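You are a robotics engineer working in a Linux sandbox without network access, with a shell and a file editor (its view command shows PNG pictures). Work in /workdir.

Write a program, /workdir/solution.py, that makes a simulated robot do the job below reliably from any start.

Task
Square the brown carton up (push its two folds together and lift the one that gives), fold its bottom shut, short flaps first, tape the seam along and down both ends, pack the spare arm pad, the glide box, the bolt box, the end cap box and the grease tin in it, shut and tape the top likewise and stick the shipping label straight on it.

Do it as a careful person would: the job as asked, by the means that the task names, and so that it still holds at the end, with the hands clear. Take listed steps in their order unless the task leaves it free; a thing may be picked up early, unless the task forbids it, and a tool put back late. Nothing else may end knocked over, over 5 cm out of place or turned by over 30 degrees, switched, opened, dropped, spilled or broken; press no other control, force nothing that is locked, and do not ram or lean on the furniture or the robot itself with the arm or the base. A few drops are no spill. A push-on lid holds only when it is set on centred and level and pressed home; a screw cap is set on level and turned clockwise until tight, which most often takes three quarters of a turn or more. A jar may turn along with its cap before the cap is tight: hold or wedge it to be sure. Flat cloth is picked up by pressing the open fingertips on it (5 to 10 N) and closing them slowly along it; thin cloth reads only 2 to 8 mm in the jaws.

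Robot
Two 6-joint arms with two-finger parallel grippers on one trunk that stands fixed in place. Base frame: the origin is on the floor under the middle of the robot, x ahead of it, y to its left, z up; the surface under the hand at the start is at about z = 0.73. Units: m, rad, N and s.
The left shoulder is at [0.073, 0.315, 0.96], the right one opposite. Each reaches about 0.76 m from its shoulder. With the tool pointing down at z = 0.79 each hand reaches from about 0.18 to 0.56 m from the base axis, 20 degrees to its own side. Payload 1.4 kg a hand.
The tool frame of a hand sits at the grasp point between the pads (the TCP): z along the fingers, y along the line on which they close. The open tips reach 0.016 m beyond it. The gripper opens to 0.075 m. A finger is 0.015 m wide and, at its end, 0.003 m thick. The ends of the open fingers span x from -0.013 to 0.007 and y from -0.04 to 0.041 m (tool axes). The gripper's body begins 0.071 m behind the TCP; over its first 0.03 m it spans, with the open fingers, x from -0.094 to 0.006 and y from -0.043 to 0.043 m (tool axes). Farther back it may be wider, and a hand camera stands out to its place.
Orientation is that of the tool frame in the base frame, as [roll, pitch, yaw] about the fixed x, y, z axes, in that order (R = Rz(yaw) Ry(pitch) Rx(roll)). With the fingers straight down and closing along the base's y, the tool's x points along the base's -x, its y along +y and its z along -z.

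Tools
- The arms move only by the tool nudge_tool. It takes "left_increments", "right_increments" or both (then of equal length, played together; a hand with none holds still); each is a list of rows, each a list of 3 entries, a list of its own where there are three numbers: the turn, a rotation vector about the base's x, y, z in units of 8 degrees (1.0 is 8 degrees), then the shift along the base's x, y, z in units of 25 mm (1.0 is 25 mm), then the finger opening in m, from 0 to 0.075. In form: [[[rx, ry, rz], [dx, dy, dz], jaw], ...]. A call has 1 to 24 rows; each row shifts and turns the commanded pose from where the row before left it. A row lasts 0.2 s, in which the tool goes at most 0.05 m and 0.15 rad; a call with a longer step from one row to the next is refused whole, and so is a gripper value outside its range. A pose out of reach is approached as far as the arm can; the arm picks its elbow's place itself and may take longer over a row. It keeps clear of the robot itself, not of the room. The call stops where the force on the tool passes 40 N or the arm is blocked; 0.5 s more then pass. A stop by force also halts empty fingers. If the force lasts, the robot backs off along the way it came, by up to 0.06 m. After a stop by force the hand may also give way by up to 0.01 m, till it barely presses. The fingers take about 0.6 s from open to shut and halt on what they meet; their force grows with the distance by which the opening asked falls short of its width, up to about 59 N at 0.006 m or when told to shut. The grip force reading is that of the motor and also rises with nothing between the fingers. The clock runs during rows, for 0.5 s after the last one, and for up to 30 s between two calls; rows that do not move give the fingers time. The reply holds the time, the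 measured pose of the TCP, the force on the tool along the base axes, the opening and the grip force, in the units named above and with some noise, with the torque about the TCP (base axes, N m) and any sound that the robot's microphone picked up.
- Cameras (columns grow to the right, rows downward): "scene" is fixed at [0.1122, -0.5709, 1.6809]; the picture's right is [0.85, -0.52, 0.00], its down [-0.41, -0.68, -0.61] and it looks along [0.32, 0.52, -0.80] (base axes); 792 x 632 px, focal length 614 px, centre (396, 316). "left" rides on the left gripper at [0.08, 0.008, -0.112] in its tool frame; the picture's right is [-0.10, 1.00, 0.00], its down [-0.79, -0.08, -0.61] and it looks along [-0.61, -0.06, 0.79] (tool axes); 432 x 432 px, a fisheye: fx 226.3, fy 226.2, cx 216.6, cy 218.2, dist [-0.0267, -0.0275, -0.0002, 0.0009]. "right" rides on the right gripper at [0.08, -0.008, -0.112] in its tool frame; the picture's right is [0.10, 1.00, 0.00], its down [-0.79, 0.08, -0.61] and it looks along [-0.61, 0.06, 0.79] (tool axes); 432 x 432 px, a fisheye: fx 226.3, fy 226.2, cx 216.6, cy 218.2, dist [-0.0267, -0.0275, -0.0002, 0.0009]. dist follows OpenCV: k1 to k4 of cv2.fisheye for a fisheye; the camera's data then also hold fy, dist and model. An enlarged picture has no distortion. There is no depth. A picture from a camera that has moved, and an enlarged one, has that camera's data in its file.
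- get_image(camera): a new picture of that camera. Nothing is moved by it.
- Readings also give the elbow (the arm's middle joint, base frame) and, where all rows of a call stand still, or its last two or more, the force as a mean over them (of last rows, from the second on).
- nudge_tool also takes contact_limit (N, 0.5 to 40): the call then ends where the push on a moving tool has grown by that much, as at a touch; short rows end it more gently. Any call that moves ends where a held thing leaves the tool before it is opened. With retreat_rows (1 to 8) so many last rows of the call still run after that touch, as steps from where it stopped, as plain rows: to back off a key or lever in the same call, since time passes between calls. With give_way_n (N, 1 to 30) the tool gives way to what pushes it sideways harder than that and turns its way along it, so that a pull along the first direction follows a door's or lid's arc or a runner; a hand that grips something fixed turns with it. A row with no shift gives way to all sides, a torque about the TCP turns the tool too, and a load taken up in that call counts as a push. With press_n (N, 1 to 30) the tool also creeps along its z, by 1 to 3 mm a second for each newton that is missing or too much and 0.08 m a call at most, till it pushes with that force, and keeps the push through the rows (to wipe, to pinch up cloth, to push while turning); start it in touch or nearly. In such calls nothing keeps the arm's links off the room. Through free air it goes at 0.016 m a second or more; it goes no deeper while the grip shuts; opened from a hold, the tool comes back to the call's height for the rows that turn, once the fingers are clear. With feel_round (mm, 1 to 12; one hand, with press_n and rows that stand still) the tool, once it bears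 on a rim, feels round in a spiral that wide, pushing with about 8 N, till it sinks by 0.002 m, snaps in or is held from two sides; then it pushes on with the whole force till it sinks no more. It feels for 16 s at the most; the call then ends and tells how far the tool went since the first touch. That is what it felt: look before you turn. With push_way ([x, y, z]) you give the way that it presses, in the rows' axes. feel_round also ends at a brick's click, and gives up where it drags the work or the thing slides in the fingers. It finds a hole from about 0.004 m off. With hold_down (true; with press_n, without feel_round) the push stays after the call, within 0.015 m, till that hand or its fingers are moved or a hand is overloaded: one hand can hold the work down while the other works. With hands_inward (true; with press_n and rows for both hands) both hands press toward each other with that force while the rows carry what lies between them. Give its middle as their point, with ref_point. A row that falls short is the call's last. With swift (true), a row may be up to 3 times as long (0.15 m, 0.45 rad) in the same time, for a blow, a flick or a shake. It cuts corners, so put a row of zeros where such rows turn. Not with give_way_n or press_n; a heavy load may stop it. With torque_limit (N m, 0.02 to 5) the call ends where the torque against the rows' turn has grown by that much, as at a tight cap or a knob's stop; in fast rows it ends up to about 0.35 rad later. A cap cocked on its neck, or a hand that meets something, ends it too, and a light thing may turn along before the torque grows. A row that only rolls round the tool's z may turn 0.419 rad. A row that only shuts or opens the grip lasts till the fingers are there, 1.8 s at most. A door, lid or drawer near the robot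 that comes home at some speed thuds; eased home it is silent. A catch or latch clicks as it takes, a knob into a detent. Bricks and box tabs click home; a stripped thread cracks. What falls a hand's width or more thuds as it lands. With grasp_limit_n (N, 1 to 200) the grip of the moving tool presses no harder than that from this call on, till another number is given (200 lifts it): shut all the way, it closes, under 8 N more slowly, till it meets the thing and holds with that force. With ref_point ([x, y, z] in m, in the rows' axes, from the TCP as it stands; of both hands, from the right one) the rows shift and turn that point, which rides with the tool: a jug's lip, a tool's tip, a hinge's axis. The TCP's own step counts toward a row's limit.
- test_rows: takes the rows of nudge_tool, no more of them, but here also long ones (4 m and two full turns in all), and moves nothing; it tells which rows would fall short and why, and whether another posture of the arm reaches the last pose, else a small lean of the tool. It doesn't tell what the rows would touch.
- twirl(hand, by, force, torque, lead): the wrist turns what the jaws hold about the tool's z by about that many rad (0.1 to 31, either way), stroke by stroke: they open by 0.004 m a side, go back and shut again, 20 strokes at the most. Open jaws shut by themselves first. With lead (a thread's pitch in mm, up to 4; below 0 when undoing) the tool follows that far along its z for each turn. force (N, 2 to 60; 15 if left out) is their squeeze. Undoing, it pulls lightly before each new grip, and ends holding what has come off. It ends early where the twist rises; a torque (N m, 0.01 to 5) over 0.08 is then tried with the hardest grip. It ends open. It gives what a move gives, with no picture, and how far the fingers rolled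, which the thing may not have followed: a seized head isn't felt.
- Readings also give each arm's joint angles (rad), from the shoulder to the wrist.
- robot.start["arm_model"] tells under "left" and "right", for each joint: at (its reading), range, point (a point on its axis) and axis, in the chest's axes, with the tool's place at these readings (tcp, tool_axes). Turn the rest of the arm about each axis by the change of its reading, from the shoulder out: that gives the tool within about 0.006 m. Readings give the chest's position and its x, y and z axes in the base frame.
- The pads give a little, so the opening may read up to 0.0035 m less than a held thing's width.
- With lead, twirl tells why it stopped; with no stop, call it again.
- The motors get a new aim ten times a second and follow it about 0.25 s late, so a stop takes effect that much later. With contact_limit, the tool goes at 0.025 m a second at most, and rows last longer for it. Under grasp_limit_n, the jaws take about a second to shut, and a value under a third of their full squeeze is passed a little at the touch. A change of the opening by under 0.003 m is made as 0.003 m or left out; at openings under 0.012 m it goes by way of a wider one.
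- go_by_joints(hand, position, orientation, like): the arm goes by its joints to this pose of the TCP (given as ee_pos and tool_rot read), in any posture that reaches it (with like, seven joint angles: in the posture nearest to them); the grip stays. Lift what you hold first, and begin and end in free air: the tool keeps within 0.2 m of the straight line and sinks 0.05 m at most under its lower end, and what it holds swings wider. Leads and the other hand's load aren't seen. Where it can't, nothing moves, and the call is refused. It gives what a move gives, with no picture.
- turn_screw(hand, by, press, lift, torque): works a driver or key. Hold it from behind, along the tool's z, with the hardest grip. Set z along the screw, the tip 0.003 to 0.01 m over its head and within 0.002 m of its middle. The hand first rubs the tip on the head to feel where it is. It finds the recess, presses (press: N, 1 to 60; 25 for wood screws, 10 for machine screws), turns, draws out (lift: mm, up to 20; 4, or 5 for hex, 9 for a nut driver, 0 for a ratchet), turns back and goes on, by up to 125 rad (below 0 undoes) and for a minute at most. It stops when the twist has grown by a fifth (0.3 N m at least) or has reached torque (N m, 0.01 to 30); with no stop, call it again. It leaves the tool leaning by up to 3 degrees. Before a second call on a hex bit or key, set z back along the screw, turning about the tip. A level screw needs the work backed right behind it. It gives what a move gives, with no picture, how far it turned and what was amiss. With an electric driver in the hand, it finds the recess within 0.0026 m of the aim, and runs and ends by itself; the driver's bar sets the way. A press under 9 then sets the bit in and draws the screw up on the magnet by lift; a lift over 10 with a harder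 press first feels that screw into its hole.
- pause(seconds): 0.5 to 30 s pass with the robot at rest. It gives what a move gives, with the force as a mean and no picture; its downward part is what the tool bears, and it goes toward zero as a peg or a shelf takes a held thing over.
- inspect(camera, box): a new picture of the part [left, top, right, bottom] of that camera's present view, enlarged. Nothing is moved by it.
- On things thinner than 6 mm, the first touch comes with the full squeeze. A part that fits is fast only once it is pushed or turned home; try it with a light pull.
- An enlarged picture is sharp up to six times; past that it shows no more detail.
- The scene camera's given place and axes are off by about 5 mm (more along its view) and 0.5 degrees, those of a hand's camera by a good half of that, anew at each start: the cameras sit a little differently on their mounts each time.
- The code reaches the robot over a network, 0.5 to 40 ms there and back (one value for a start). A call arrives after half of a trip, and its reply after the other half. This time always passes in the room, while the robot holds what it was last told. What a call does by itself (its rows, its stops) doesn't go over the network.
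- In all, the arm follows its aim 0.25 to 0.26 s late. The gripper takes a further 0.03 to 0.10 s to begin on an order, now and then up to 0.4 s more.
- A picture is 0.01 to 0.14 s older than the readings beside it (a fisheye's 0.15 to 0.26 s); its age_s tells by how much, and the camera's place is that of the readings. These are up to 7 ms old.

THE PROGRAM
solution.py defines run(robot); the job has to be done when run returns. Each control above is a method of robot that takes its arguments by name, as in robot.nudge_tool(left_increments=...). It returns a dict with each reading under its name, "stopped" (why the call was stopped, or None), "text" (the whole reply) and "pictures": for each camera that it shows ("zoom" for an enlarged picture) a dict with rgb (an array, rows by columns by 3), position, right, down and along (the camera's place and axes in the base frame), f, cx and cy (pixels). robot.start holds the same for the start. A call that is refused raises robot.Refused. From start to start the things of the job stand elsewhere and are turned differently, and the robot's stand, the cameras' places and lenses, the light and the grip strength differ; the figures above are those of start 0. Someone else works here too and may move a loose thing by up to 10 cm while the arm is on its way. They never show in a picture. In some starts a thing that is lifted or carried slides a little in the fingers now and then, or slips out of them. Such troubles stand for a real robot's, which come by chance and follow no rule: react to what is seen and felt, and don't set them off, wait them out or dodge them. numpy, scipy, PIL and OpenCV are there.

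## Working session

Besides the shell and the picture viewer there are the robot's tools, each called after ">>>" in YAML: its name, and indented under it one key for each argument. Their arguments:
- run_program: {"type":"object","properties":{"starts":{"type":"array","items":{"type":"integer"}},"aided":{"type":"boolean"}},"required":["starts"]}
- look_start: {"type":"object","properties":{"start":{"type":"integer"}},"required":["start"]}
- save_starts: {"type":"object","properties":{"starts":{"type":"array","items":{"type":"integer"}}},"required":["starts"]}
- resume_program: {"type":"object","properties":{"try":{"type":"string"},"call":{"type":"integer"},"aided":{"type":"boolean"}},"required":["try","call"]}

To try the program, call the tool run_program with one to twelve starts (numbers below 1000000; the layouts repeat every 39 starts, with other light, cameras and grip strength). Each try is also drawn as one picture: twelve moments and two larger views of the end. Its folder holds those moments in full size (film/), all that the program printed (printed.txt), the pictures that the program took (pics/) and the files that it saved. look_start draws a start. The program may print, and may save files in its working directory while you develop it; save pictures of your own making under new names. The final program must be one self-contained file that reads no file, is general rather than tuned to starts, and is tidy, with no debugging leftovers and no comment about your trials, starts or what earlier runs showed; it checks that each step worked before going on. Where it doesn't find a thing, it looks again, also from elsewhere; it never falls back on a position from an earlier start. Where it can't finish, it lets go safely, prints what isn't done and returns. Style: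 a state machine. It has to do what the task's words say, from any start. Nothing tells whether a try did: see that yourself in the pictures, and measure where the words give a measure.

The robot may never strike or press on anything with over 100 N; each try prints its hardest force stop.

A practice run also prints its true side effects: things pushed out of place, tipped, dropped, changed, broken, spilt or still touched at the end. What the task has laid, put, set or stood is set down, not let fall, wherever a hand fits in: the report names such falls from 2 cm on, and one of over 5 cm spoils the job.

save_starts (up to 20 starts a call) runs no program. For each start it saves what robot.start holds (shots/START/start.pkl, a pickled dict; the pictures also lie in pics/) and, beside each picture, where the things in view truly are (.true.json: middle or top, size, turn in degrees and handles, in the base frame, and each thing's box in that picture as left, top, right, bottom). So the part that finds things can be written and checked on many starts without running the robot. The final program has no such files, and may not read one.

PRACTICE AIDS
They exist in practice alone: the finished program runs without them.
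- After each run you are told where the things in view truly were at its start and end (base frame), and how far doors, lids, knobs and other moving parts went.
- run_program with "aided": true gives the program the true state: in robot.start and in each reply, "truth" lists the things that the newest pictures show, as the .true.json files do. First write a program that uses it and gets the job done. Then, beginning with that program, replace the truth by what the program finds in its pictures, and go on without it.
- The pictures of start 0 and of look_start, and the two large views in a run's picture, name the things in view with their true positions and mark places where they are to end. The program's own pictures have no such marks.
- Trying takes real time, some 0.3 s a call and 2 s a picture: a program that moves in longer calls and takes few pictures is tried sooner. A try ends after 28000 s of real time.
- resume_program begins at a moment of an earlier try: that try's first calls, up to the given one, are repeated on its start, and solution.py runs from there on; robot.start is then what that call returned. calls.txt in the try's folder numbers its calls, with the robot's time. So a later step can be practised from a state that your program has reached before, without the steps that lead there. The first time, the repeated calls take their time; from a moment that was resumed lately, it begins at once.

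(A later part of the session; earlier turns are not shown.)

```bash
cd /workdir; wc -l src/*; cat dev/l; dev/l 6 220 | head -150
```

```text
  309 src/arms.py
   57 src/body.py
  188 src/eyes.py
  118 src/geometry.py
  698 src/job.py
  115 src/poses.py
  108 src/shapes.py
  262 src/vision.py
 1855 total
#!/bin/bash
# l n [width] [grep]: logs of the last n runs
for r in $(ls -d /workdir/runs/* | grep "/$(ls /workdir/runs | tail -1 | cut -c1-3)" | grep -E "start(${1:-.*})$"); do echo "## $(basename $r)"; grep -E "${3:-.}" $r/log.txt | cut -c1-${2:-200}; done
## 064_start6
20 survey met 0.75 gauge  -4.9  -0.2  -0.1 mm -0.1 deg | spare -3 1 -3 | glide -2 2 -1 | bolt  -1 2 -1 | end c -1 1 -1 | greas -2 2 0 | label 0 1 -0 | order -3 1 -0 | feede -1 1 -0 | packi -0 0 -0 | gun -1 0 -0
20 == turn_gun t=30
23 find met [0.46] gun at 0.502 -0.179 0.770 2 err -0.2 -1.0 -0.7 mm -0.0 deg
29    grip r dp [-1 0 0] F [ 0.2 0.1 -0.4] jaw 21.8
33 held met 0.47 moved [-3.2 1. 4.6] turned [ 0.2 1.5 -0.5] gun at 0.401 -0.281 0.817 77 err 4.4 1.3 -6.0 mm 0.4 deg
37    set r dp [-1 0 1] F [ 0.1 -0. -0.3] jaw 21.8
41 find met [0.52] gun at 0.399 -0.284 0.769 78 err 1.5 0.1 -2.3 mm 1.2 deg
41 == centre t=62
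42 carton met [0.49] at 0.392 0.180 5 open 2 flaps 0/-0/-0/0 err [-1.5 -0.8 -0. ] 0.3 tilt -0 open 2.0 bot 0/0/0/-0 top 0/0/0/-0
46 carton met [0.55] at 0.394 0.180 4 open 2 flaps 0/-0/0/0 err [-0.4 -0.5 -0.1] -0.5 tilt 0 open 2.0 bot 0/0/0/-0 top 0/0/0/-0
49   haul lag [20. 0. 17. 2.] pull [0. 0. 0. 0.]
50   haul lag [4. 0. 7. 1.] pull [1.8 0. 1.5 0.2]
51   haul lag [-6. 0. -1. -2.] pull [2.1 0.1 2.2 0.3]
52   haul lag [-5. 0. -3. -4.] pull [1.5 0.1 2.1 0.1]
53   haul lag [-2. 1. -3. -4.] pull [ 1.1 0.1 1.9 -0.2]
58 carton met [0.58] at 0.509 0.189 -3 open 2 flaps 1/-0/-0/0 err [-1.2 -0.7 -0.1] 0.2 tilt 0 open 2.0 bot 0/0/0/-0 top 0/0/0/-0
58 == squeeze t=78
62 carton met [0.67] at 0.510 0.192 -3 open 2 flaps 1/0/0/0 err [-0.7 2.1 -0.1] 0.2 tilt -0 open 2.0 bot 0/0/0/-0 top 0/0/0/-0
69 clamp left [-32.2 127.1 1.8] right [ -27.4 -284.8 7.8] floor 0.07 over 7.72 span 411.90
71    f4 nearer 1.8 T[0.507 0.109 0.737] a[1.00 -0.05 -0.00] b-3 tilt -0 open 2.0 bot 0/0/0/-0 top 0/0/0/-0 F [ 0 -4 -4] [0 4 0]
73    f7 nearer 2.7 T[0.507 0.109 0.737] a[1.00 -0.05 -0.00] b-3 tilt -0 open 2.0 bot 0/0/0/-0 top 0/0/0/-0 F [ 0 -7 -4] [0 7 1]
75    f7 nearer 2.7 T[0.505 0.109 0.746] a[1.00 -0.06 0.00] b-3 tilt -3 open 2.0 bot 0/0/0/-0 top 0/0/0/-0 F [ 0 -7 -4] [0 6 2]
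77    f10 nearer 2.9 T[0.505 0.109 0.747] a[1.00 -0.06 -0.00] b-3 tilt -3 open 2.0 bot 0/0/0/-0 top 0/0/0/-0 F [ 0 -10 -5] [ 0 10 1]
79    f13 nearer 3.4 T[0.505 0.109 0.747] a[1.00 -0.06 0.00] b-3 tilt -1 open 6.6 bot 0/0/0/-0 top 0/0/0/-0 F [ 0 -14 -4] [ 1 13 1]
81    f17 nearer 4.2 T[0.505 0.110 0.748] a[1.00 -0.06 -0.00] b-3 tilt 0 open 9.5 bot 0/0/0/-0 top 0/0/0/-0 F [ 0 -17 -5] [ 1 17 1]
85    gave nearer 19.3 T[0.510 0.124 0.782] a[1.00 -0.04 -0.00] b-2 tilt -0 open 34.4 bot 0/0/0/-0 top 0/0/0/-0 F [ 0 -7 -4] [0 7 0]
88    upright T[0.510 0.187 0.820] a[1.00 -0.06 -0.00] b-3 tilt 1 open 87.5 bot 0/0/0/-0 top 0/0/0/-0 F [ 0 -2 -4] [ 1 2 -2]
94 carton met [0.34 0.67] at 0.506 0.193 -3 open 21 flaps 2/0/1/0 err [-1.3 0.6 1. ] 0.4 tilt 0 open 20.7 bot 0/0/0/-0 top 0/0/0/-0
94 == square_up t=115
98 carton met [0.65] at 0.507 0.193 -3 open 21 flaps 2/1/1/0 err [-0.7 0.9 0.3] 0.1 tilt 0 open 20.7 bot 0/0/0/-0 top 0/0/0/-0
107    ninety T[0.508 0.190 0.819] a[1.00 -0.05 0.00] b-3 tilt 1 open 87.6 bot 0/0/0/-0 top 0/0/0/-0 F [ 0 0 -4] [ 1 2 -3]
113 carton met [0.32 0.29] at 0.503 0.037 -2 open 85 flaps 1/1/1/0 err [ -0.6 -52.2 12.1] 0.8 tilt -1 open 56.7 bot 0/0/0/-0 top 0/0/0/-0
119    over T[0.500 0.060 0.776] a[1.00 -0.07 0.00] b-4 tilt 0 open 29.8 bot 0/0/0/-0 top 0/0/0/-0 F [0 0 3] [ 0 1 -1]
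123 carton met [0.21 0.24 0.12 0.15 0.76 0.26 0.18 0.13] at 0.504 0.134 -4 open 30 flaps 1/1/0/1 err [-1. 0.4 0.3] -0.0 tilt 0 open 29.8 bot 0/0/0/-0 top 0/0/0/-0
124    TROUBLE square_up the carton doesn't stay square T[0.500 0.060 0.776] a[1.00 -0.07 0.00] b-4 tilt 0 open 29.8 bot 0/0/0/-0 top 0/0/0/-0 F [0 0 0] [ 0 1 -1]
132 carton met [0.72] at 0.504 0.133 -4 open 31 flaps 2/1/1/1 err [-1.3 0.5 1.4] -0.1 tilt 0 open 29.8 bot 0/0/0/-0 top 0/0/0/-0
142    ninety T[0.505 0.130 0.820] a[1.00 -0.07 0.00] b-4 tilt 1 open 87.7 bot 0/0/0/-0 top 0/0/0/-0 F [ 0 -1 -5] [ 1 2 -3]
148 carton met [0.62] at 0.498 0.053 -0 open 86 flaps 1/0/1/1 err [-0.2 -1.1 0.4] 0.5 tilt 0 open 86.3 bot 0/0/0/-0 top 0/0/0/-0
154    over T[0.499 0.114 0.793] a[1.00 -0.01 -0.00] b-1 tilt -0 open 135.0 bot 0/0/0/-0 top 0/0/0/-0 F [ 2 0 -6] [-1 -1 1]
158 carton met [0.19 0.23 0.71 0.34] at 0.499 0.054 -1 open 75 flaps 1/1/1/1 err [-0.2 1.1 0.7] -0.0 tilt -0 open 74.2 bot 0/0/0/-0 top 0/0/0/-0
158 == stand_up t=211
160    ! nudge_tool {'left hand out of reach, approached as far as the arm can': "row 7 (row 7: the arm would meet the robot's body; short by 0.017 m and 0.105 rad)"}
161    ! nudge_tool {'right hand out of reach, approached as far as the arm can': "row 14 (row 14: the arm would meet the robot's body; short by 0.021 m and 0.052 rad)"}
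164 carton met [0.68] at 0.497 0.054 -1 open 74 flaps 2/1/0/0 err [-1.6 -0.5 0. ] 0.0 tilt 0 open 74.0 bot 0/0/0/-0 top 0/0/0/-0
165    ! nudge_tool {'right hand out of reach, approached as far as the arm can': "row 1 (row 1: the arm would meet the robot's body; short by 0.023 m and 0.052 rad)"}
166    ! nudge_tool {'left hand out of reach, approached as far as the arm can': "row 1 (row 1: the arm would meet the robot's body; short by 0.018 m and 0.087 rad)"}
167    ! nudge_tool {'left hand out of reach, approached as far as the arm can': "row 1 (row 1: the arm would meet the robot's body; short by 0.004 m and 0.035 rad)"}
171    pinch l dp [-26 92 -47] F [-16.2 -43.8 55.3] jaw 0.0
171    pinch r dp [-19 -4 -20] F [-10. -2.8 12.6] jaw 0.0
172    carried l dp [-12 95 -44] F [ 16.8 -29.9 28.3] jaw 0.0
172    carried r dp [-16 -16 -24] F [-1. 4.4 8.5] jaw 0.0
173    carried T[0.506 0.028 0.816] a[1.00 0.04 0.00] b2 tilt -0 open 73.5 bot 0/0/-0/-0 top 0/0/0/-0 F [ 17 -30 28] [-1 4 8]
174    TROUBLE stand_up a flap slipped out of the jaws T[0.506 0.028 0.816] a[1.00 0.04 0.00] b2 tilt -0 open 73.5 bot 0/0/-0/-0 top 0/0/0/-0 F [ 17 -30 28] [-1 4 8]
175    ! nudge_tool {'left hand out of reach, approached as far as the arm can': 'row 1 (row 1: joint 4 at its end (1 is at the shoulder); short by 0.008 m and 0.052 rad)'}
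179    ! nudge_tool {'left hand out of reach, approached as far as the arm can': "row 14 (row 14: the arm would meet the robot's body; short by 0.006 m and 0.105 rad)"}
182 carton met [0.39 0.38] at 0.511 0.056 2 open 72 flaps 2/1/0/0 err [ 6.1 2.1 -0.5] 0.4 tilt -0 open 73.5 bot 0/0/-0/-0 top 0/0/0/-0
189    pinch l dp [-47 27 -26] F [ 20.1 -11.7 1.1] jaw 0.0
189    pinch r dp [-12 -64 -5] F [-13.2 12.7 25.6] jaw 0.0
190    carried l dp [-34 28 -31] F [ 7.9 -11.6 7.7] jaw 0.0
190    carried r dp [ -7 -71 -10] F [-1.4 18.2 8.6] jaw 0.0
191    carried T[0.515 0.020 0.811] a[1.00 -0.05 -0.00] b-3 tilt 0 open 65.6 bot 0/0/-0/-0 top 0/0/0/-0 F [ 8 -12 8] [-1 18 9]
192    TROUBLE stand_up a flap slipped out of the jaws T[0.515 0.020 0.811] a[1.00 -0.05 -0.00] b-3 tilt 0 open 65.6 bot 0/0/-0/-0 top 0/0/0/-0 F [ 8 -12 8] [-1 18 9]
193    ! nudge_tool {'left hand out of reach, approached as far as the arm can': 'row 1 (row 1: joint 4 at its end (1 is at the shoulder); short by 0.007 m and 0.122 rad)'}
```

```bash
cd /workdir; cat src/job.py
```

```text
# ---------------------------------------------------------------- the job

LEANS = range(4, 60, 2)
TUBE_X, PIVOT, RETRIES = 0.52, 0.036, 1
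# For each thing that is picked up: its width between the jaws, its weight and the squeeze that it bears.
HANDLING = {'gun': (0.022, 4.3, 200), 'spare arm pad': (0.048, 2.0, 12), 'glide box': (0.05, 2.4, 12),
            'bolt box': (0.04, 1.0, 12), 'grease tin': (0.052, 1.0, 12), 'end cap box': (0.055, 2.0, 12)}
# The load goes in as two stacks in the middle, out of the flaps' way: how far across, how high, turned by how much.
PACKING = {'spare arm pad': (0.034, 0.0, 90), 'glide box': (-0.034, 0.0, 90), 'bolt box': (0.034, 0.024, 90),
           'grease tin': (-0.034, 0.038, 90), 'end cap box': (0.034, 0.054, 0)}


class Job:
    """The states of the job: each does one step, checks it and names the next."""

    def __init__(self, robot):
        self.arms = Arms(robot)
        self.eyes = Eyes(robot, self.arms)
        self.home, self.packed, self.tries = {}, [], Counter()

    def travel(self, goals, jaws=None):
        held = [self.arms[hand].held.name for hand in HANDS if self.arms[hand].held]
        self.arms.travel(goals, self.eyes.parts(*held), jaws)

    def park(self, *hands):
        self.travel({hand: park(hand) for hand in hands})

    def look_at_carton(self, *hands, **unsure):
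        views = self.eyes.overlook(self.eyes.carton.middle()[:3, 3], 0.3) + self.eyes.look(*hands)
        return self.eyes.find_carton(views, **unsure)

    def look_at(self, name, *hands):
        return self.eyes.find(name, self.eyes.overlook(self.eyes.things[name][:3, 3], 0.25) + self.eyes.look(*hands))

    def expect(self, **changes):
        """Notes what a move should have made of the carton, for the next look to start from."""
        self.eyes.carton = self.eyes.carton._replace(**changes)

    def corridor(self, x):
        """The place midway between the two boards at x, turned along them."""
        lines = []
        for name, side in (('order board', 1), ('packing board', -1)):
            board = self.eyes.things[name]
            slope = np.tan(heading(board))
            across = SHAPES[name][0].half[1] * np.hypot(1, slope)
            lines.append((board[1, 3] + slope * (x - board[0, 3]) - side * across, np.arctan(slope)))
        return level(x, *np.mean(lines, 0))

    def station(self):
        """Where the carton stands while it is shut and taped: there both hands get at its flaps and its seam."""
        x, y = 0.46 if self.packed else 0.405, np.clip(self.corridor(0.45)[1, 3], -0.05, 0.04)
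        return level(x, y, (54 + 130 * y) * DEG)

    def gun_rest(self):
        """Where the gun lies between its uses: on its board and across the arm, so that it can be taken either way round."""
        spot = apply(self.eyes.things['packing board'], (-0.11, 0.02, BOARD + GUN_HEIGHT))
        bearing = np.arctan2(*(spot - SHOULDER['right'])[1::-1])
        return level(spot[0], spot[1], bearing + 68 * DEG, spot[2]) @ shift(-SHAPES['gun'][0].pose[:3, 3] * [1, 1, 0])

    def take(self, hand, name, grips):
        """Picks a thing up from above, by that one of the grips which the arm reaches best."""
        arms, arm = self.arms, self.arms[hand]
        width, weight, squeeze = HANDLING[name]
        pose, seen = None, self.eyes.things[name]
        while pose is None or pieces_between(pose, seen, 0.02, 0.25) > 1:
            pose = seen
            grip = arm.easiest(lambda grip: pose @ grip, grips, 0.5)
            self.travel({hand: arm.above(pose @ grip, 0.08)}, {hand: min(width + 0.028, 0.075)})
            seen = self.look_at(name, hand)
        for height, step in ((0.035, 0.03), (0.0, 0.012)):
            arms.move({hand: raised(seen @ grip, height)}, step)
            arms.settle(hand)
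        arms.stay(5, jaws={hand: 0}, grasp_limit_n=squeeze)
        say('grip', hand)  # dev
        if abs(arms.opening(hand) - width) > 0.006:
            raise Trouble(f'the jaws missed the {name}')
        balls = GUN_BALLS if name == 'gun' else cover(SHAPES[name][0])
        arm.held = Held(name, inv(arms.pose(hand)) @ seen, balls, weight)
        arms.move({hand: arm.above(arm.goal, 0.05)})

    def put(self, hand, pose, wider):
        """Sets down what a hand holds close over its place, and opens the jaws by so much."""
        arms, arm = self.arms, self.arms[hand]
        name, goal = arm.held.name, pose @ inv(arm.held.pose)
        arms.move({hand: raised(goal, 0.012)}, 0.018)
        arms.settle(hand)
        arms.move({hand: raised(goal, -0.003)}, 0.006)
        say('set', hand)  # dev
        self.eyes.things[name], arm.held, arm.point = pose, None, TIP * Z
        arms.stay(3, jaws={hand: HANDLING[name][0] + wider})

    def put_gun(self, pose):
        arm = self.arms['right']
        self.travel(dict(right=arm.above(pose @ inv(arm.held.pose), 0.05)))
        self.eyes.find_held('right', self.eyes.overlook(pose[:3, 3], 0.25) + self.eyes.look('right'))
        self.put('right', pose, 0.028)
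        self.arms.move(dict(right=arm.above(arm.goal, 0.08)))
        if pieces_between(self.look_at('gun', 'right'), pose, 0.03, 0.3) > 1:
            raise Trouble("the gun doesn't lie where it was set")

    def haul(self, spots, start, goal, press):
        """Takes a thing over the table from start to goal by fingertips at spots(hand, place), which push as press() tells."""
        arms, hands = self.arms, list(press())

        def lags():
            return np.array([(arms[h].goal - arms.pose(h))[:3, 3] * [1, 1, 0] for h in hands])

        arms.play({h: [spots(h, start)] * 3 for h in hands}, pushes=press())
        count, at_rest, pulls = pieces_between(start, goal, 0.03, 0.15), lags(), np.zeros((len(hands), 3))
        for k in range(count + 4):
            places = [blend(start, goal, min(1, (k + i / 3) / count)) for i in (1, 2, 3)]
            arms.play({h: [spots(h, place) for place in places] for h in hands}, rest=0,
                      pushes={h: press()[h] + pull for h, pull in zip(hands, pulls)})
            note('  haul', lag=((lags() - at_rest) * 1000).round()[:, :2].ravel(), pull=pulls[:, :2].ravel())  # dev
            if k >= count - 1 and np.abs(lags() - at_rest).max() < 0.006:
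                break
            pulls = np.clip(pulls + 90 * (lags() - at_rest), -9, 9)
        arms.ease_off(*hands)

    def drag(self, spots, start, goal, press):
        """Drags a flat thing under fingertips that spots(hand, place, height) sets on it."""
        arms = self.arms
        arms.move({h: [spots(h, start, 0.015), spots(h, start, -0.002)] for h in press}, 0.012)
        self.haul(lambda h, place: spots(h, place, -0.002), start, goal, lambda: {h: -press[h] * Z for h in press})
        arms.move({h: arms[h].above(arms.pose(h), 0.05) for h in press})

    def move_board(self, goal, spot, press):
        """Drags the order board, with what lies on it, under a fingertip set so far ahead of its middle."""
        arm, things = self.arms['left'], self.eyes.things
        before = things['order board']
        spot *= np.sign(before[0, 0])

        def tip(hand, place, height):
            point = apply(place, (spot, 0, BOARD + height))
            return arm.eased(lambda lean: slanted(hand, np.eye(4), point, lean, 0, Y if goal[1, 3] < 0.33 else -Y))

        self.travel(dict(left=tip('left', before, 0.06)), dict(left=0))
        self.drag(tip, self.look_at('order board', 'left'), goal, dict(left=press))
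        for name in ITEMS[len(self.packed):]:
            things[name] = goal @ inv(before) @ things[name]
        things['order board'] = goal
        found = self.look_at('order board', 'left')
        for name in ITEMS[len(self.packed):]:
            things[name] = found @ inv(goal) @ things[name]
        if pieces_between(found, goal, 0.03, 0.4) > 1:
            raise Trouble("the order board didn't follow")

    def clasp(self, height, goal, goal_height):
        """Sets both hands' fingertips on the long walls of the standing carton. Returns their poses by place and height."""
        arms, place = self.arms, self.eyes.carton.place
        ends = ((place, height), (goal, goal_height))
        swings = {h: arms[h].easiest(lambda s: [on_long_wall(h, *end, s) for end in ends], sorted(range(-40, 75, 5), key=lambda s: abs(s - first)))
                  for h, first in (('left', 45), ('right', 20))}

        def tips(hand, place, height, out=0.0, spin=0):
            return on_long_wall(hand, place, height, swings[hand] - SIDE[hand] * spin, out)

        self.travel({h: tips(h, place, height + 0.02, 0.03) for h in HANDS}, dict(left=0, right=0))
        place = self.look_at_carton(*HANDS, flaps=0.05).place
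        arms.move({h: tips(h, place, height, 0.015) for h in HANDS})
        arms.settle(*HANDS)
        arms.move({h: tips(h, place, height) for h in HANDS}, 0.008)
        return tips

    def inward(self, force):
        """Pushes of the two hands toward each other."""
        way = unit(self.arms.tip('right') - self.arms.tip('left'))
        return dict(left=force * way, right=-force * way)

    def unclasp(self):
        arms, out = self.arms, self.inward(-0.025)
        arms.ease_off(*HANDS)
        arms.move({h: [shift(out[h] + up * Z) @ arms[h].goal for up in (0.003, 0.03)] for h in HANDS})

    def slide(self, goal):
        """Slides the standing carton to a place, unless it is there."""
        for _ in range(3):
            if pieces_between(self.look_at_carton(flaps=0.05).place, goal, 0.012, 0.09) == 1:
                return
            tips = self.clasp(0.08, goal, 0.08)
            self.haul(lambda h, place: tips(h, place, 0.08), self.eyes.carton.place, goal, lambda: self.inward(8))
            self.unclasp()
            self.expect(place=goal)
        if pieces_between(self.look_at_carton(flaps=0.05).place, goal, 0.025, 0.17) > 1:
            raise Trouble("the carton doesn't slide to its place")

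    def roomiest(self, places, others):
        """The first of some places at which the standing carton has room beside the other things."""
        rim = edge_points(box(shift(0, 0, 0.02), (WIDTH + 2 * CARD, 2 * END, 0.03), BROWN), 0.02)[0]
        return max(places, key=lambda place: min(clearance(moved(place, np.column_stack([rim, 0 * rim[:, 0]])), others), 0.02))

    def survey(self):
        """Finds everything, and learns from the same pictures how arms and cameras stray."""
        arms, eyes = self.arms, self.eyes
        self.park(*HANDS)
        views = eyes.look(*CAMERAS)
        eyes.first_look(views)
        eyes.calibrate(views, (14, 10, 7, 5, 3))
        eyes.find_small_things(views)
        middle = eyes.carton.middle()[:3, 3]
        for view in SURVEY:
            self.travel({h: arms[h].eased(lambda more: survey_pose(h, middle, view, more), range(0, 50, 5)) for h in HANDS})
            views += eyes.look(*HANDS)
        self.travel({hand: park(hand) for hand in HANDS}, dict(left=0, right=0))
        eyes.calibrate(views, (10, 7, 5, 3))
        eyes.find_small_things(views[:3] + views[-2:])
        met = eyes.calibrate(views, (4, 3, 2, 1.5, 1.3))
        note('survey', met=met, views=views)  # dev
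        if met < WELL_MET:
            raise Trouble("the pictures don't agree")
        return 'turn_gun'

    def turn_gun(self):
        """Turns the gun on its board, out of the carton's way and to where it can be taken for taping."""
        if not self.arms['right'].held:
            self.take('right', 'gun', [CARRYING_GRIP])
            self.home.setdefault('gun', self.eyes.things['gun'])
        self.put_gun(self.gun_rest())
        return 'centre'

    def centre(self):
        """Drags the flat carton to the middle between the boards, where there is room at both folds."""
        arms = self.arms
        place = self.look_at_carton().place
        goal = self.corridor(TUBE_X) @ shift(0, WIDTH / 2 - 0.004, 0)
        spots = dict(left=(-0.02, 0.07, 0.01), right=(-0.02, -0.13, 0.014))

        def tips(hand, place, height, lean=None):
            return slanted(hand, place, spots[hand] + height * Z, lean or leans[hand], 10)

        leans = {h: arms[h].easiest(lambda lean: [tips(h, p, 0.04, lean) for p in (place, goal)], LEANS) for h in HANDS}
        self.travel({h: tips(h, place, 0.04) for h in HANDS}, dict(left=0, right=0))
        self.drag(tips, self.look_at_carton(*HANDS).place, goal, dict(left=4, right=4))
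        self.expect(place=goal)
        if pieces_between(self.look_at_carton(*HANDS).place, goal, 0.02, 0.1) > 1:
            raise Trouble("the carton isn't between the boards")
        return 'squeeze'

    def at_fold(self, hand, place, y, z):
        """Shut fingertips beside the lying carton, toed in so that one corner of them meets its fold."""
        tilt, toe = dict(left=(24, 8), right=(16, -4))[hand]
        toed = place @ shift(-0.03, y, 0) @ turn(toe * DEG * Z)
        return self.arms[hand].eased(lambda lean: slanted(hand, toed, z * Z, lean, tilt), LEANS)

    def touch_down(self, place, spots):
        """Sets fingertips on the table beside the carton's folds, and tells where they are from its place."""
        arms = self.arms
        arms.move({h: self.at_fold(h, place, y, 0.02) for h, y in spots.items()})
        arms.settle(*spots)
        arms.move({h: self.at_fold(h, place, y, -0.002) for h, y in spots.items()}, 0.008)
        arms.stay(2, pushes={h: -3 * Z for h in spots})
        return {h: apply(inv(place), arms.tip(h)) for h in spots}

    def squeeze(self):
        """Pushes the folds together till the carton gives, and lifts the right one."""
        arms, spots = self.arms, dict(left=LEFT_FOLD + 0.008, right=RIGHT_FOLD - 0.01)
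        self.travel({h: self.at_fold(h, self.eyes.carton.place, spots[h], 0.035) for h in HANDS}, dict(left=0, right=0))
        place = self.look_at_carton(*HANDS).place
        floor = self.touch_down(place, spots)['right'][2]

        def at(hand):
            return apply(inv(place), arms.tip(hand))

        # Only a push on the lower edge of the upper layer opens the carton: any higher or lower just tilts it.
        aim = floor + 0.008
        for _ in range(4):
            arms.move(dict(right=[self.at_fold('right', place, RIGHT_FOLD - out, aim) for out in (0.013, 0.008)]), 0.005,
                      pushes=dict(right=0 * Z))
            arms.move(dict(right=self.at_fold('right', place, RIGHT_FOLD + 0.009, aim)), 0.005)
            too_high = at('right')[2] - floor - 0.0095
            note('clamp', left=at('left') * 1000, right=at('right') * 1000, floor=floor * 1000, over=(at('right')[2] - floor) * 1000, span=(at('left') - at('right'))[1] * 1000)  # dev
            if abs(too_high) < 0.0018:
                break
            aim -= 0.8 * too_high
        stop, grip, across = at('left'), at('right'), place[:3, 1]

        def press(force, openings, step=0.008):
            """Lifts the right fold under a push, and tells how much nearer the hands are than that push explains."""
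< truncated lines 281-418 >
...NDS}, pushes={h: 0 * Z for h in HANDS})
        self.expect(opening=np.pi / 2, flaps=vec(0, 90, 0, 90) * DEG)
        if self.look_at_carton(*HANDS, opening=0.03, flaps=0.1).flaps[1::2].min() < 80 * DEG:
            raise Trouble('a short flap springs up too far')
        return 'fold_long'

    def fold_long(self):
        """Folds the long flaps by turns, each hand bracing the carton against the other, and creases them."""
        arms, centre = self.arms, self.eyes.carton.centre()

        def at(hand, angle, reach, *more):
            return arms[hand].eased(lambda lean: on_long_flap(hand, centre, angle, reach, lean, *more))

        self.travel(dict(left=at('left', 0, 0.075, 0.025), right=at('right', 0, 0.052, 0.025)), dict(left=0, right=0))
        centre = self.look_at_carton(*HANDS, flaps=0.05).centre()
        arms.move(dict(left=at('left', 0, 0.075, 0.02), right=at('right', 0, 0.052, 0.02)))
        # For the back flap and then the front one: its angle, how far from its crease it is pushed, and how hard.
        keys = np.array([(0, 0.075, 0, 0, 0.05, 0), (16, 0.075, 5.2, 10, 0.05, 5), (34, 0.074, 5.4, 10, 0.05, 4.5),
                         (24, 0.074, 2, 4, 0.05, 2), (24, 0.05, 2, 4, 0.075, 1.5), (30, 0.05, 6, 16, 0.075, 5.2),
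                         (30, 0.05, 5, 50, 0.072, 5.5), (30, 0.072, 4, 48, 0.072, 5), (50, 0.07, 5.6, 52, 0.07, 5.6),
                         (70, 0.067, 5.8, 70, 0.067, 5.8), (90, 0.066, 6, 90, 0.066, 6)]).reshape(-1, 2, 3)
        for a, b in zip(keys, keys[1:]):
            rows = dict(zip(HANDS, np.linspace(a, b, int(max(np.abs(b - a)[:, 0].max(), 12) / 4) + 1)[1:].swapaxes(0, 1)))
            arms.play({h: [at(h, angle, reach) for angle, reach, _ in rows[h]] for h in HANDS}, rest=0,
                      pushes={h: [-push * (SIDE[h] * np.cos(angle * DEG) * centre[:3, 0] + np.sin(angle * DEG) * Z)
                                  for angle, _, push in rows[h]] for h in HANDS})
            if b[0, 0] in (34, 50, 90) or b[1, 0] == 50:  # dev
                peek('stroke %d %d' % (b[0, 0], b[1, 0]))  # dev
        arms.wait(15)
        arms.move({h: [shift(SIDE[h] * out * centre[:3, 0] + up * Z) @ arms[h].goal for out, up in ((0.015, 0.04), (0.03, 0.08))]
                   for h in HANDS}, pushes={h: 0 * Z for h in HANDS})
        guesses = [self.eyes.carton._replace(flaps=vec(a, 90, a, 90) * DEG) for a in (10, 50)]
        if self.look_at_carton(*HANDS, guesses=guesses, flaps=0.15).flaps[::2].min() < 35 * DEG:
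            raise Trouble("a long flap didn't fold")
        return 'tape'

    def tape(self):
        """Holds the long flaps shut and runs the gun up one end, along the seam and down the other end."""
        arms, eyes, gun = self.arms, self.eyes, self.arms['right']
        if not gun.held:
            self.park('left')
            self.take('right', 'gun', [TAPING_GRIP])
        centre, steer, wall, top = eyes.carton.centre(), 0.0, END + ROLLER_RADIUS, LID + ROLLER_RADIUS

        def aim(y, z, pitch):
            return rolling(centre @ shift(steer, 0, 0), y, z, pitch) @ inv(gun.held.pose)

        def look():
            views = eyes.overlook(centre[:3, 3], 0.35) + eyes.look(*HANDS)
            eyes.find_held('right', views)
            gun.point = apply(gun.held.pose, ROLLER)
            return eyes.find_carton(views, flaps=0.05).centre()

        def roll(stations, push, hold=None):
            """Takes the roller through stations (y, z, pitch) with a push (y, z), steering it onto the seam."""
            nonlocal steer
            pushes = dict(right=centre[:3, 1:3] @ push)
            if hold:
                pushes['left'] = centre[:3, 1:3] @ hold
            for station in stations:
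                arms.move({**{h: arms[h].goal for h in pushes}, 'right': aim(*station)}, 0.012, pushes=pushes, rest=1)
                off = apply(inv(centre), arms.tip('right'))
                steer = np.clip(steer - 0.5 * off[0], -0.03, 0.03)
                note('  roll', at=(off * 1000).round(), steer=round(steer * 1000), F=centre[:3, :3].T @ arms.force('right'), heard=arms.heard[-1])  # dev

        self.travel(dict(left=raised(on_both_flaps(centre, 52)[0], 0.035), right=aim(-wall - 0.035, 0.02, 88)), dict(left=0.072))
        centre = look()
        arms.move(dict(left=raised(on_both_flaps(centre, 52)[0], 0.025)))
        arms.settle('left')
        angles = np.arange(48, 93, 4)
        poses, jaws = zip(*(on_both_flaps(centre, a) for a in angles))
        arms.play(dict(left=poses), dict(left=jaws), dict(left=-np.outer(np.interp(angles, (52, 90), (0, 13)), Z)))
        self.expect(flaps=np.full(4, np.pi / 2))
        centre = look()
        arms.move(dict(right=aim(-wall - 0.01, 0.001, 88)))
        arms.settle('right')
        heard = len(arms.heard)
        roll([(-wall, 0.001, 88)], (3, 0), (-1.5, -13))
        roll([(-wall, z, 88) for z in np.linspace(0.001, 0.05, 6)], (6, 0.5), (-3, -13))
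        roll([(-wall, LID + 0.004, 88)], (1, 0), (0, -13))
        roll([(-END - 0.006, top + 0.002, 86), (-END + 0.008, top + 0.002, 84)], (0, 0))
        roll([(y, top, 82) for y in np.linspace(-0.115, -0.01, 11)], (1, -7))
        arms.move(dict(left=shift(0.02 * centre[:3, 1] + 0.03 * Z) @ arms['left'].goal), pushes=dict(left=0 * Z))
        arms.move(dict(left=brace(centre, 0.03)), jaws=dict(left=0))
        centre = look()
        arms.move(dict(left=brace(centre, 0.003)), 0.01)
        arms.stay(2, pushes=dict(left=-12 * Z))
        roll([(y, top, np.interp(y, (0, 0.12), (78, 36))) for y in np.linspace(0, 0.115, 12)], (1, -7))
        roll([(0.117, top, 36), (END + 0.006, top + 0.002, 34), (wall + 0.002, LID + 0.002, 32), (wall + 0.002, LID - 0.008, 32)], (0, 0))
        roll([(wall, LID - 0.008, 32)], (-3, 0), (1.5, -12))
        roll([(wall, z, 32) for z in np.linspace(LID - 0.008, -0.003, 6)], (-6, -0.5), (3, -12))
        for pitch in range(40, 75, 4):
            roll([(wall, -0.003, pitch)], (-5, 0))
            if 'snap' in arms.heard[-1]:
                break
        note('taped', rips=sum('rip' in sound for sound in arms.heard[heard:]), snaps=sum('snap' in sound for sound in arms.heard[heard:]))  # dev
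        roll([(wall + 0.025, 0.005, 45)], (0, 0), (0, -12))
        arms.move(dict(left=brace(centre, 0.04)), pushes=dict(left=0 * Z))
        self.park('left')
        arms.move(dict(right=aim(wall + 0.025, 0.11, 45)))
        return 'lay_gun'

    def lay_gun(self):
        """Lays the gun on its board, turned as it was taken."""
        self.put_gun(self.gun_rest())
        self.look_at_carton('left', flaps=0.1)
        return 'turn_over' if self.eyes.carton.stance == ON_FLAPS else 'turn_carton'

    def turn_over(self):
        """Lifts the carton by two points below its middle, so that it swings bottom down, and sets it down."""
        arms, eyes = self.arms, self.eyes
        grip, high = CREASES[0] + FLAP - PIVOT, 0.178
        goal = self.station()
        tips = self.clasp(grip, goal, high)
        place = eyes.carton.place
        arms.stay(3, pushes=self.inward(10))
        arms.move({h: [tips(h, place, grip + 0.024), tips(h, goal, grip + 0.044, 0, 10)] for h in HANDS}, 0.012)
        arms.move({h: tips(h, goal, high, 0, 15) for h in HANDS}, 0.008)
        arms.wait(2)
        say('up')  # dev
        peek('up')  # dev
        arms.move({h: tips(h, goal, 0.12, 0, 15) for h in HANDS}, 0.012)
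        arms.move({h: tips(h, goal, LID + PIVOT - 0.003, 0, 15) for h in HANDS}, 0.008)
        say('down')  # dev
        self.unclasp()
        guesses = [eyes.carton._replace(place=goal, stance=ON_BOTTOM, flaps=np.zeros(4)), eyes.carton._replace(place=goal)]
        if self.look_at_carton(*HANDS, guesses=guesses, flaps=0.05).stance != ON_BOTTOM:
            raise Trouble("the carton didn't turn over")
        return 'fetch_board'

    def fetch_board(self):
        """Brings the carton and the order board to where the left hand reaches straight down to both."""
        things = self.eyes.things
        board = self.look_at('order board')
        self.home.setdefault('order board', board)
        too_far = max(np.linalg.norm((things[name][:3, 3] - SHOULDER['left'])[:2]) for name in ITEMS[len(self.packed):]) - 0.49
        goal = shift(-max(too_far, 0), 0, 0) @ board
        boards = placed(goal, SHAPES['order board']) + self.eyes.parts('carton')
        self.slide(self.roomiest([level(0.375, y, (49 + 100 * y) * DEG) for y in np.linspace(0.04, -0.05, 10)], boards))
        self.park('right')
        if too_far > 0.01:
            self.move_board(goal, -0.153, 12)
        return 'pack'

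    def pack(self):
        """Takes the next thing from the order board and sets it in the carton."""
        arms, eyes, arm, name = self.arms, self.eyes, self.arms['left'], ITEMS[len(self.packed)]
        across, height, yaw = PACKING[name]
        if not arm.held:
            grip = tool((0.008, 0, 2 * SHAPES[name][0].half[2] + 0.001), -Z, -X)
            self.take('left', name, [turn((yaw + a) * DEG * Z) @ grip for a in range(90, 450, 90 if SHAPES[name][0].disc else 180)])

        def spot():
            place = eyes.carton.place @ shift(across, 0, 2 * CARD + height)
            return level(*place[:2, 3], heading(place @ tool(0 * Z, -Z, Y) @ arm.held.pose), place[2, 3])

        def over(pose, *heights):
            return [arm.above(pose, TABLE + z - pose[2, 3]) for z in heights]

        self.travel(dict(left=over(spot() @ inv(arm.held.pose), 0.24)[0]))
        views = eyes.overlook(eyes.carton.middle()[:3, 3], 0.3) + eyes.look('left')
        eyes.find_held('left', views)
        eyes.find_carton(views, flaps=0.05)
        arms.move(dict(left=over(spot() @ inv(arm.held.pose), 0.24, 0.21)))
        arms.settle('left')
        arms.move(dict(left=over(spot() @ inv(arm.held.pose), 0.18, 0.15, 0.125)), 0.018)
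        self.put('left', spot(), 0.01)
        arms.move(dict(left=over(arm.goal, 0.125, 0.15, 0.18)), 0.02)
        inside = apply(inv(eyes.carton.place), eyes.find(name, eyes.look('left'))[:3, 3])
        arms.move(dict(left=over(arm.goal, 0.23)))
        if abs(inside[0]) > WIDTH / 2 or abs(inside[1]) > LENGTH / 2:
            raise Trouble(f"the {name} isn't in the carton")
        self.packed.append(name)
        del eyes.things[name]
        return 'pack' if len(self.packed) < len(ITEMS) else 'return_board'

    def return_board(self):
        """Pushes the order board back, and slides the carton to the station."""
        home = self.home['order board']
        if pieces_between(self.look_at('order board'), home, 0.015, 0.4) > 1:
            self.move_board(home, 0.0, 7)
        self.slide(self.station())
        return 'fold_short'

    def turn_carton(self):
        """Turns the carton's seam toward the robot, as the label will lie in the hand."""
        y = np.clip(self.corridor(0.48)[1, 3], -0.06, 0.04)
        self.slide(level(0.48, y, (98 + 100 * y) * DEG))
        self.park('left')
        return 'return_gun'

    def return_gun(self):
        """Turns the gun back to how it lay."""
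        if not self.arms['right'].held:
            self.take('right', 'gun', [CARRYING_GRIP])
        self.put_gun(self.home['gun'])
        return 'label'

    def label(self):
        """Draws the label off its feeder and lays it on the carton, beside the seam."""
        arms, eyes, label = self.arms, self.eyes, self.eyes.things['label']

        def spot():
            return eyes.carton.centre() @ shift(-0.04, 0, LID) @ turn(-np.pi / 2 * Z)

        def at(label, back, up, grip):
            return label @ shift(-back, 0, up) @ grip

        grips = [label_grip(slope, yaw) for slope in (20, 28, 36, 44) for yaw in (0, -8, -16, 8)]
        grip = arms['right'].easiest(lambda grip: [at(label, 0.045, 0.01, grip), at(spot(), 0.04, 0.01, grip)], grips)
        self.travel(dict(right=at(label, 0.045, 0.02, grip)), dict(right=0.03))
        label = self.look_at('label', 'right')
        for back in (0.03, 0.0):
            arms.move(dict(right=at(label, back, 0, grip)), 0.01)
            arms.settle('right')
        arms.stay(5, jaws=dict(right=0), grasp_limit_n=20)
        say('pinch', 'right')  # dev
        arms.move(dict(right=[at(label, 0.02, 0.015, grip), at(label, 0.04, 0.04, grip)]), 0.008)
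        arms.move(dict(right=at(label, 0.04, 0.11, grip)))
        arms.move(dict(right=at(spot(), 0, 0.095, grip)))
        self.look_at_carton('right')
        arms.move(dict(right=at(spot(), 0, 0.07, grip)))
        arms.settle('right')
        peek('over', 0.15)  # dev
        arms.move(dict(right=at(spot(), 0, 0.007, grip)), 0.008)
        peek('down', 0.15)  # dev
        arms.stay(3, jaws=dict(right=0.008))
        arms.move(dict(right=[at(spot(), 0.03, 0.01, grip), at(spot(), 0.04, 0.06, grip)]), 0.008)
        eyes.things['label'] = spot()
        return 'press_label'

    def press_label(self):
        """Presses the label down from end to end, and checks that it sits straight."""
        arms, eyes = self.arms, self.eyes

        def tips(along, height):
            return arms['right'].eased(lambda lean: slanted('right', eyes.things['label'], (along, 0, height), lean, 0))

        self.travel(dict(right=tips(0, 0.06)), dict(right=0.045))
        label = self.look_at('label', 'right')
        for along in (0, 0.042, -0.042):
            arms.move(dict(right=[tips(along, 0.015), tips(along, -0.002)]), 0.015)
            arms.stay(3, pushes=dict(right=-8 * Z))
            arms.move(dict(right=tips(along, 0.015)), pushes=dict(right=0 * Z))
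        self.park(*HANDS)
        if abs((inv(self.look_at_carton().place) @ label)[0, 0]) > np.sin(10 * DEG):
            print("The label doesn't sit straight.")
        return None

    def recover(self):
        """Takes the pushes off, lets go of all but a held thing, and draws the hands back."""
        arms = self.arms
        for arm in arms.arm.values():
            if arm.held and arms.opening(arm.hand) < HANDLING[arm.held.name][0] - 0.008:
                self.eyes.things[arm.held.name] = self.eyes.things[arm.held.name]
                arm.held = None
            arm.point = TIP * Z
        arms.ease_off(*HANDS)
        arms.stay(3, jaws={h: arms[h].jaw if arms[h].held else min(arms.opening(h) + 0.012, 0.075) for h in HANDS})
        arms.move({h: [arms[h].above(arms[h].goal @ shift(0, 0, -0.02), up) for up in (0.01, 0.06)] for h in HANDS}, 0.02)
        self.park(*HANDS)


AFTER_TROUBLE = {'fold_long': 'fold_short'}


def run(robot):
    job, state = Job(robot), 'survey'
    job, state = spy(job, state)  # dev
    while state:
        try:
            state = getattr(job, state)()
            state = mark(state)  # dev
        except Trouble as trouble:
            print(f'{state}: {trouble}')
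            peek('TROUBLE %s %s' % (state, trouble))  # dev
            job.tries[state] += 1
            job.recover()
            if job.tries[state] > RETRIES:
                return
            state = AFTER_TROUBLE.get(state, state)
```

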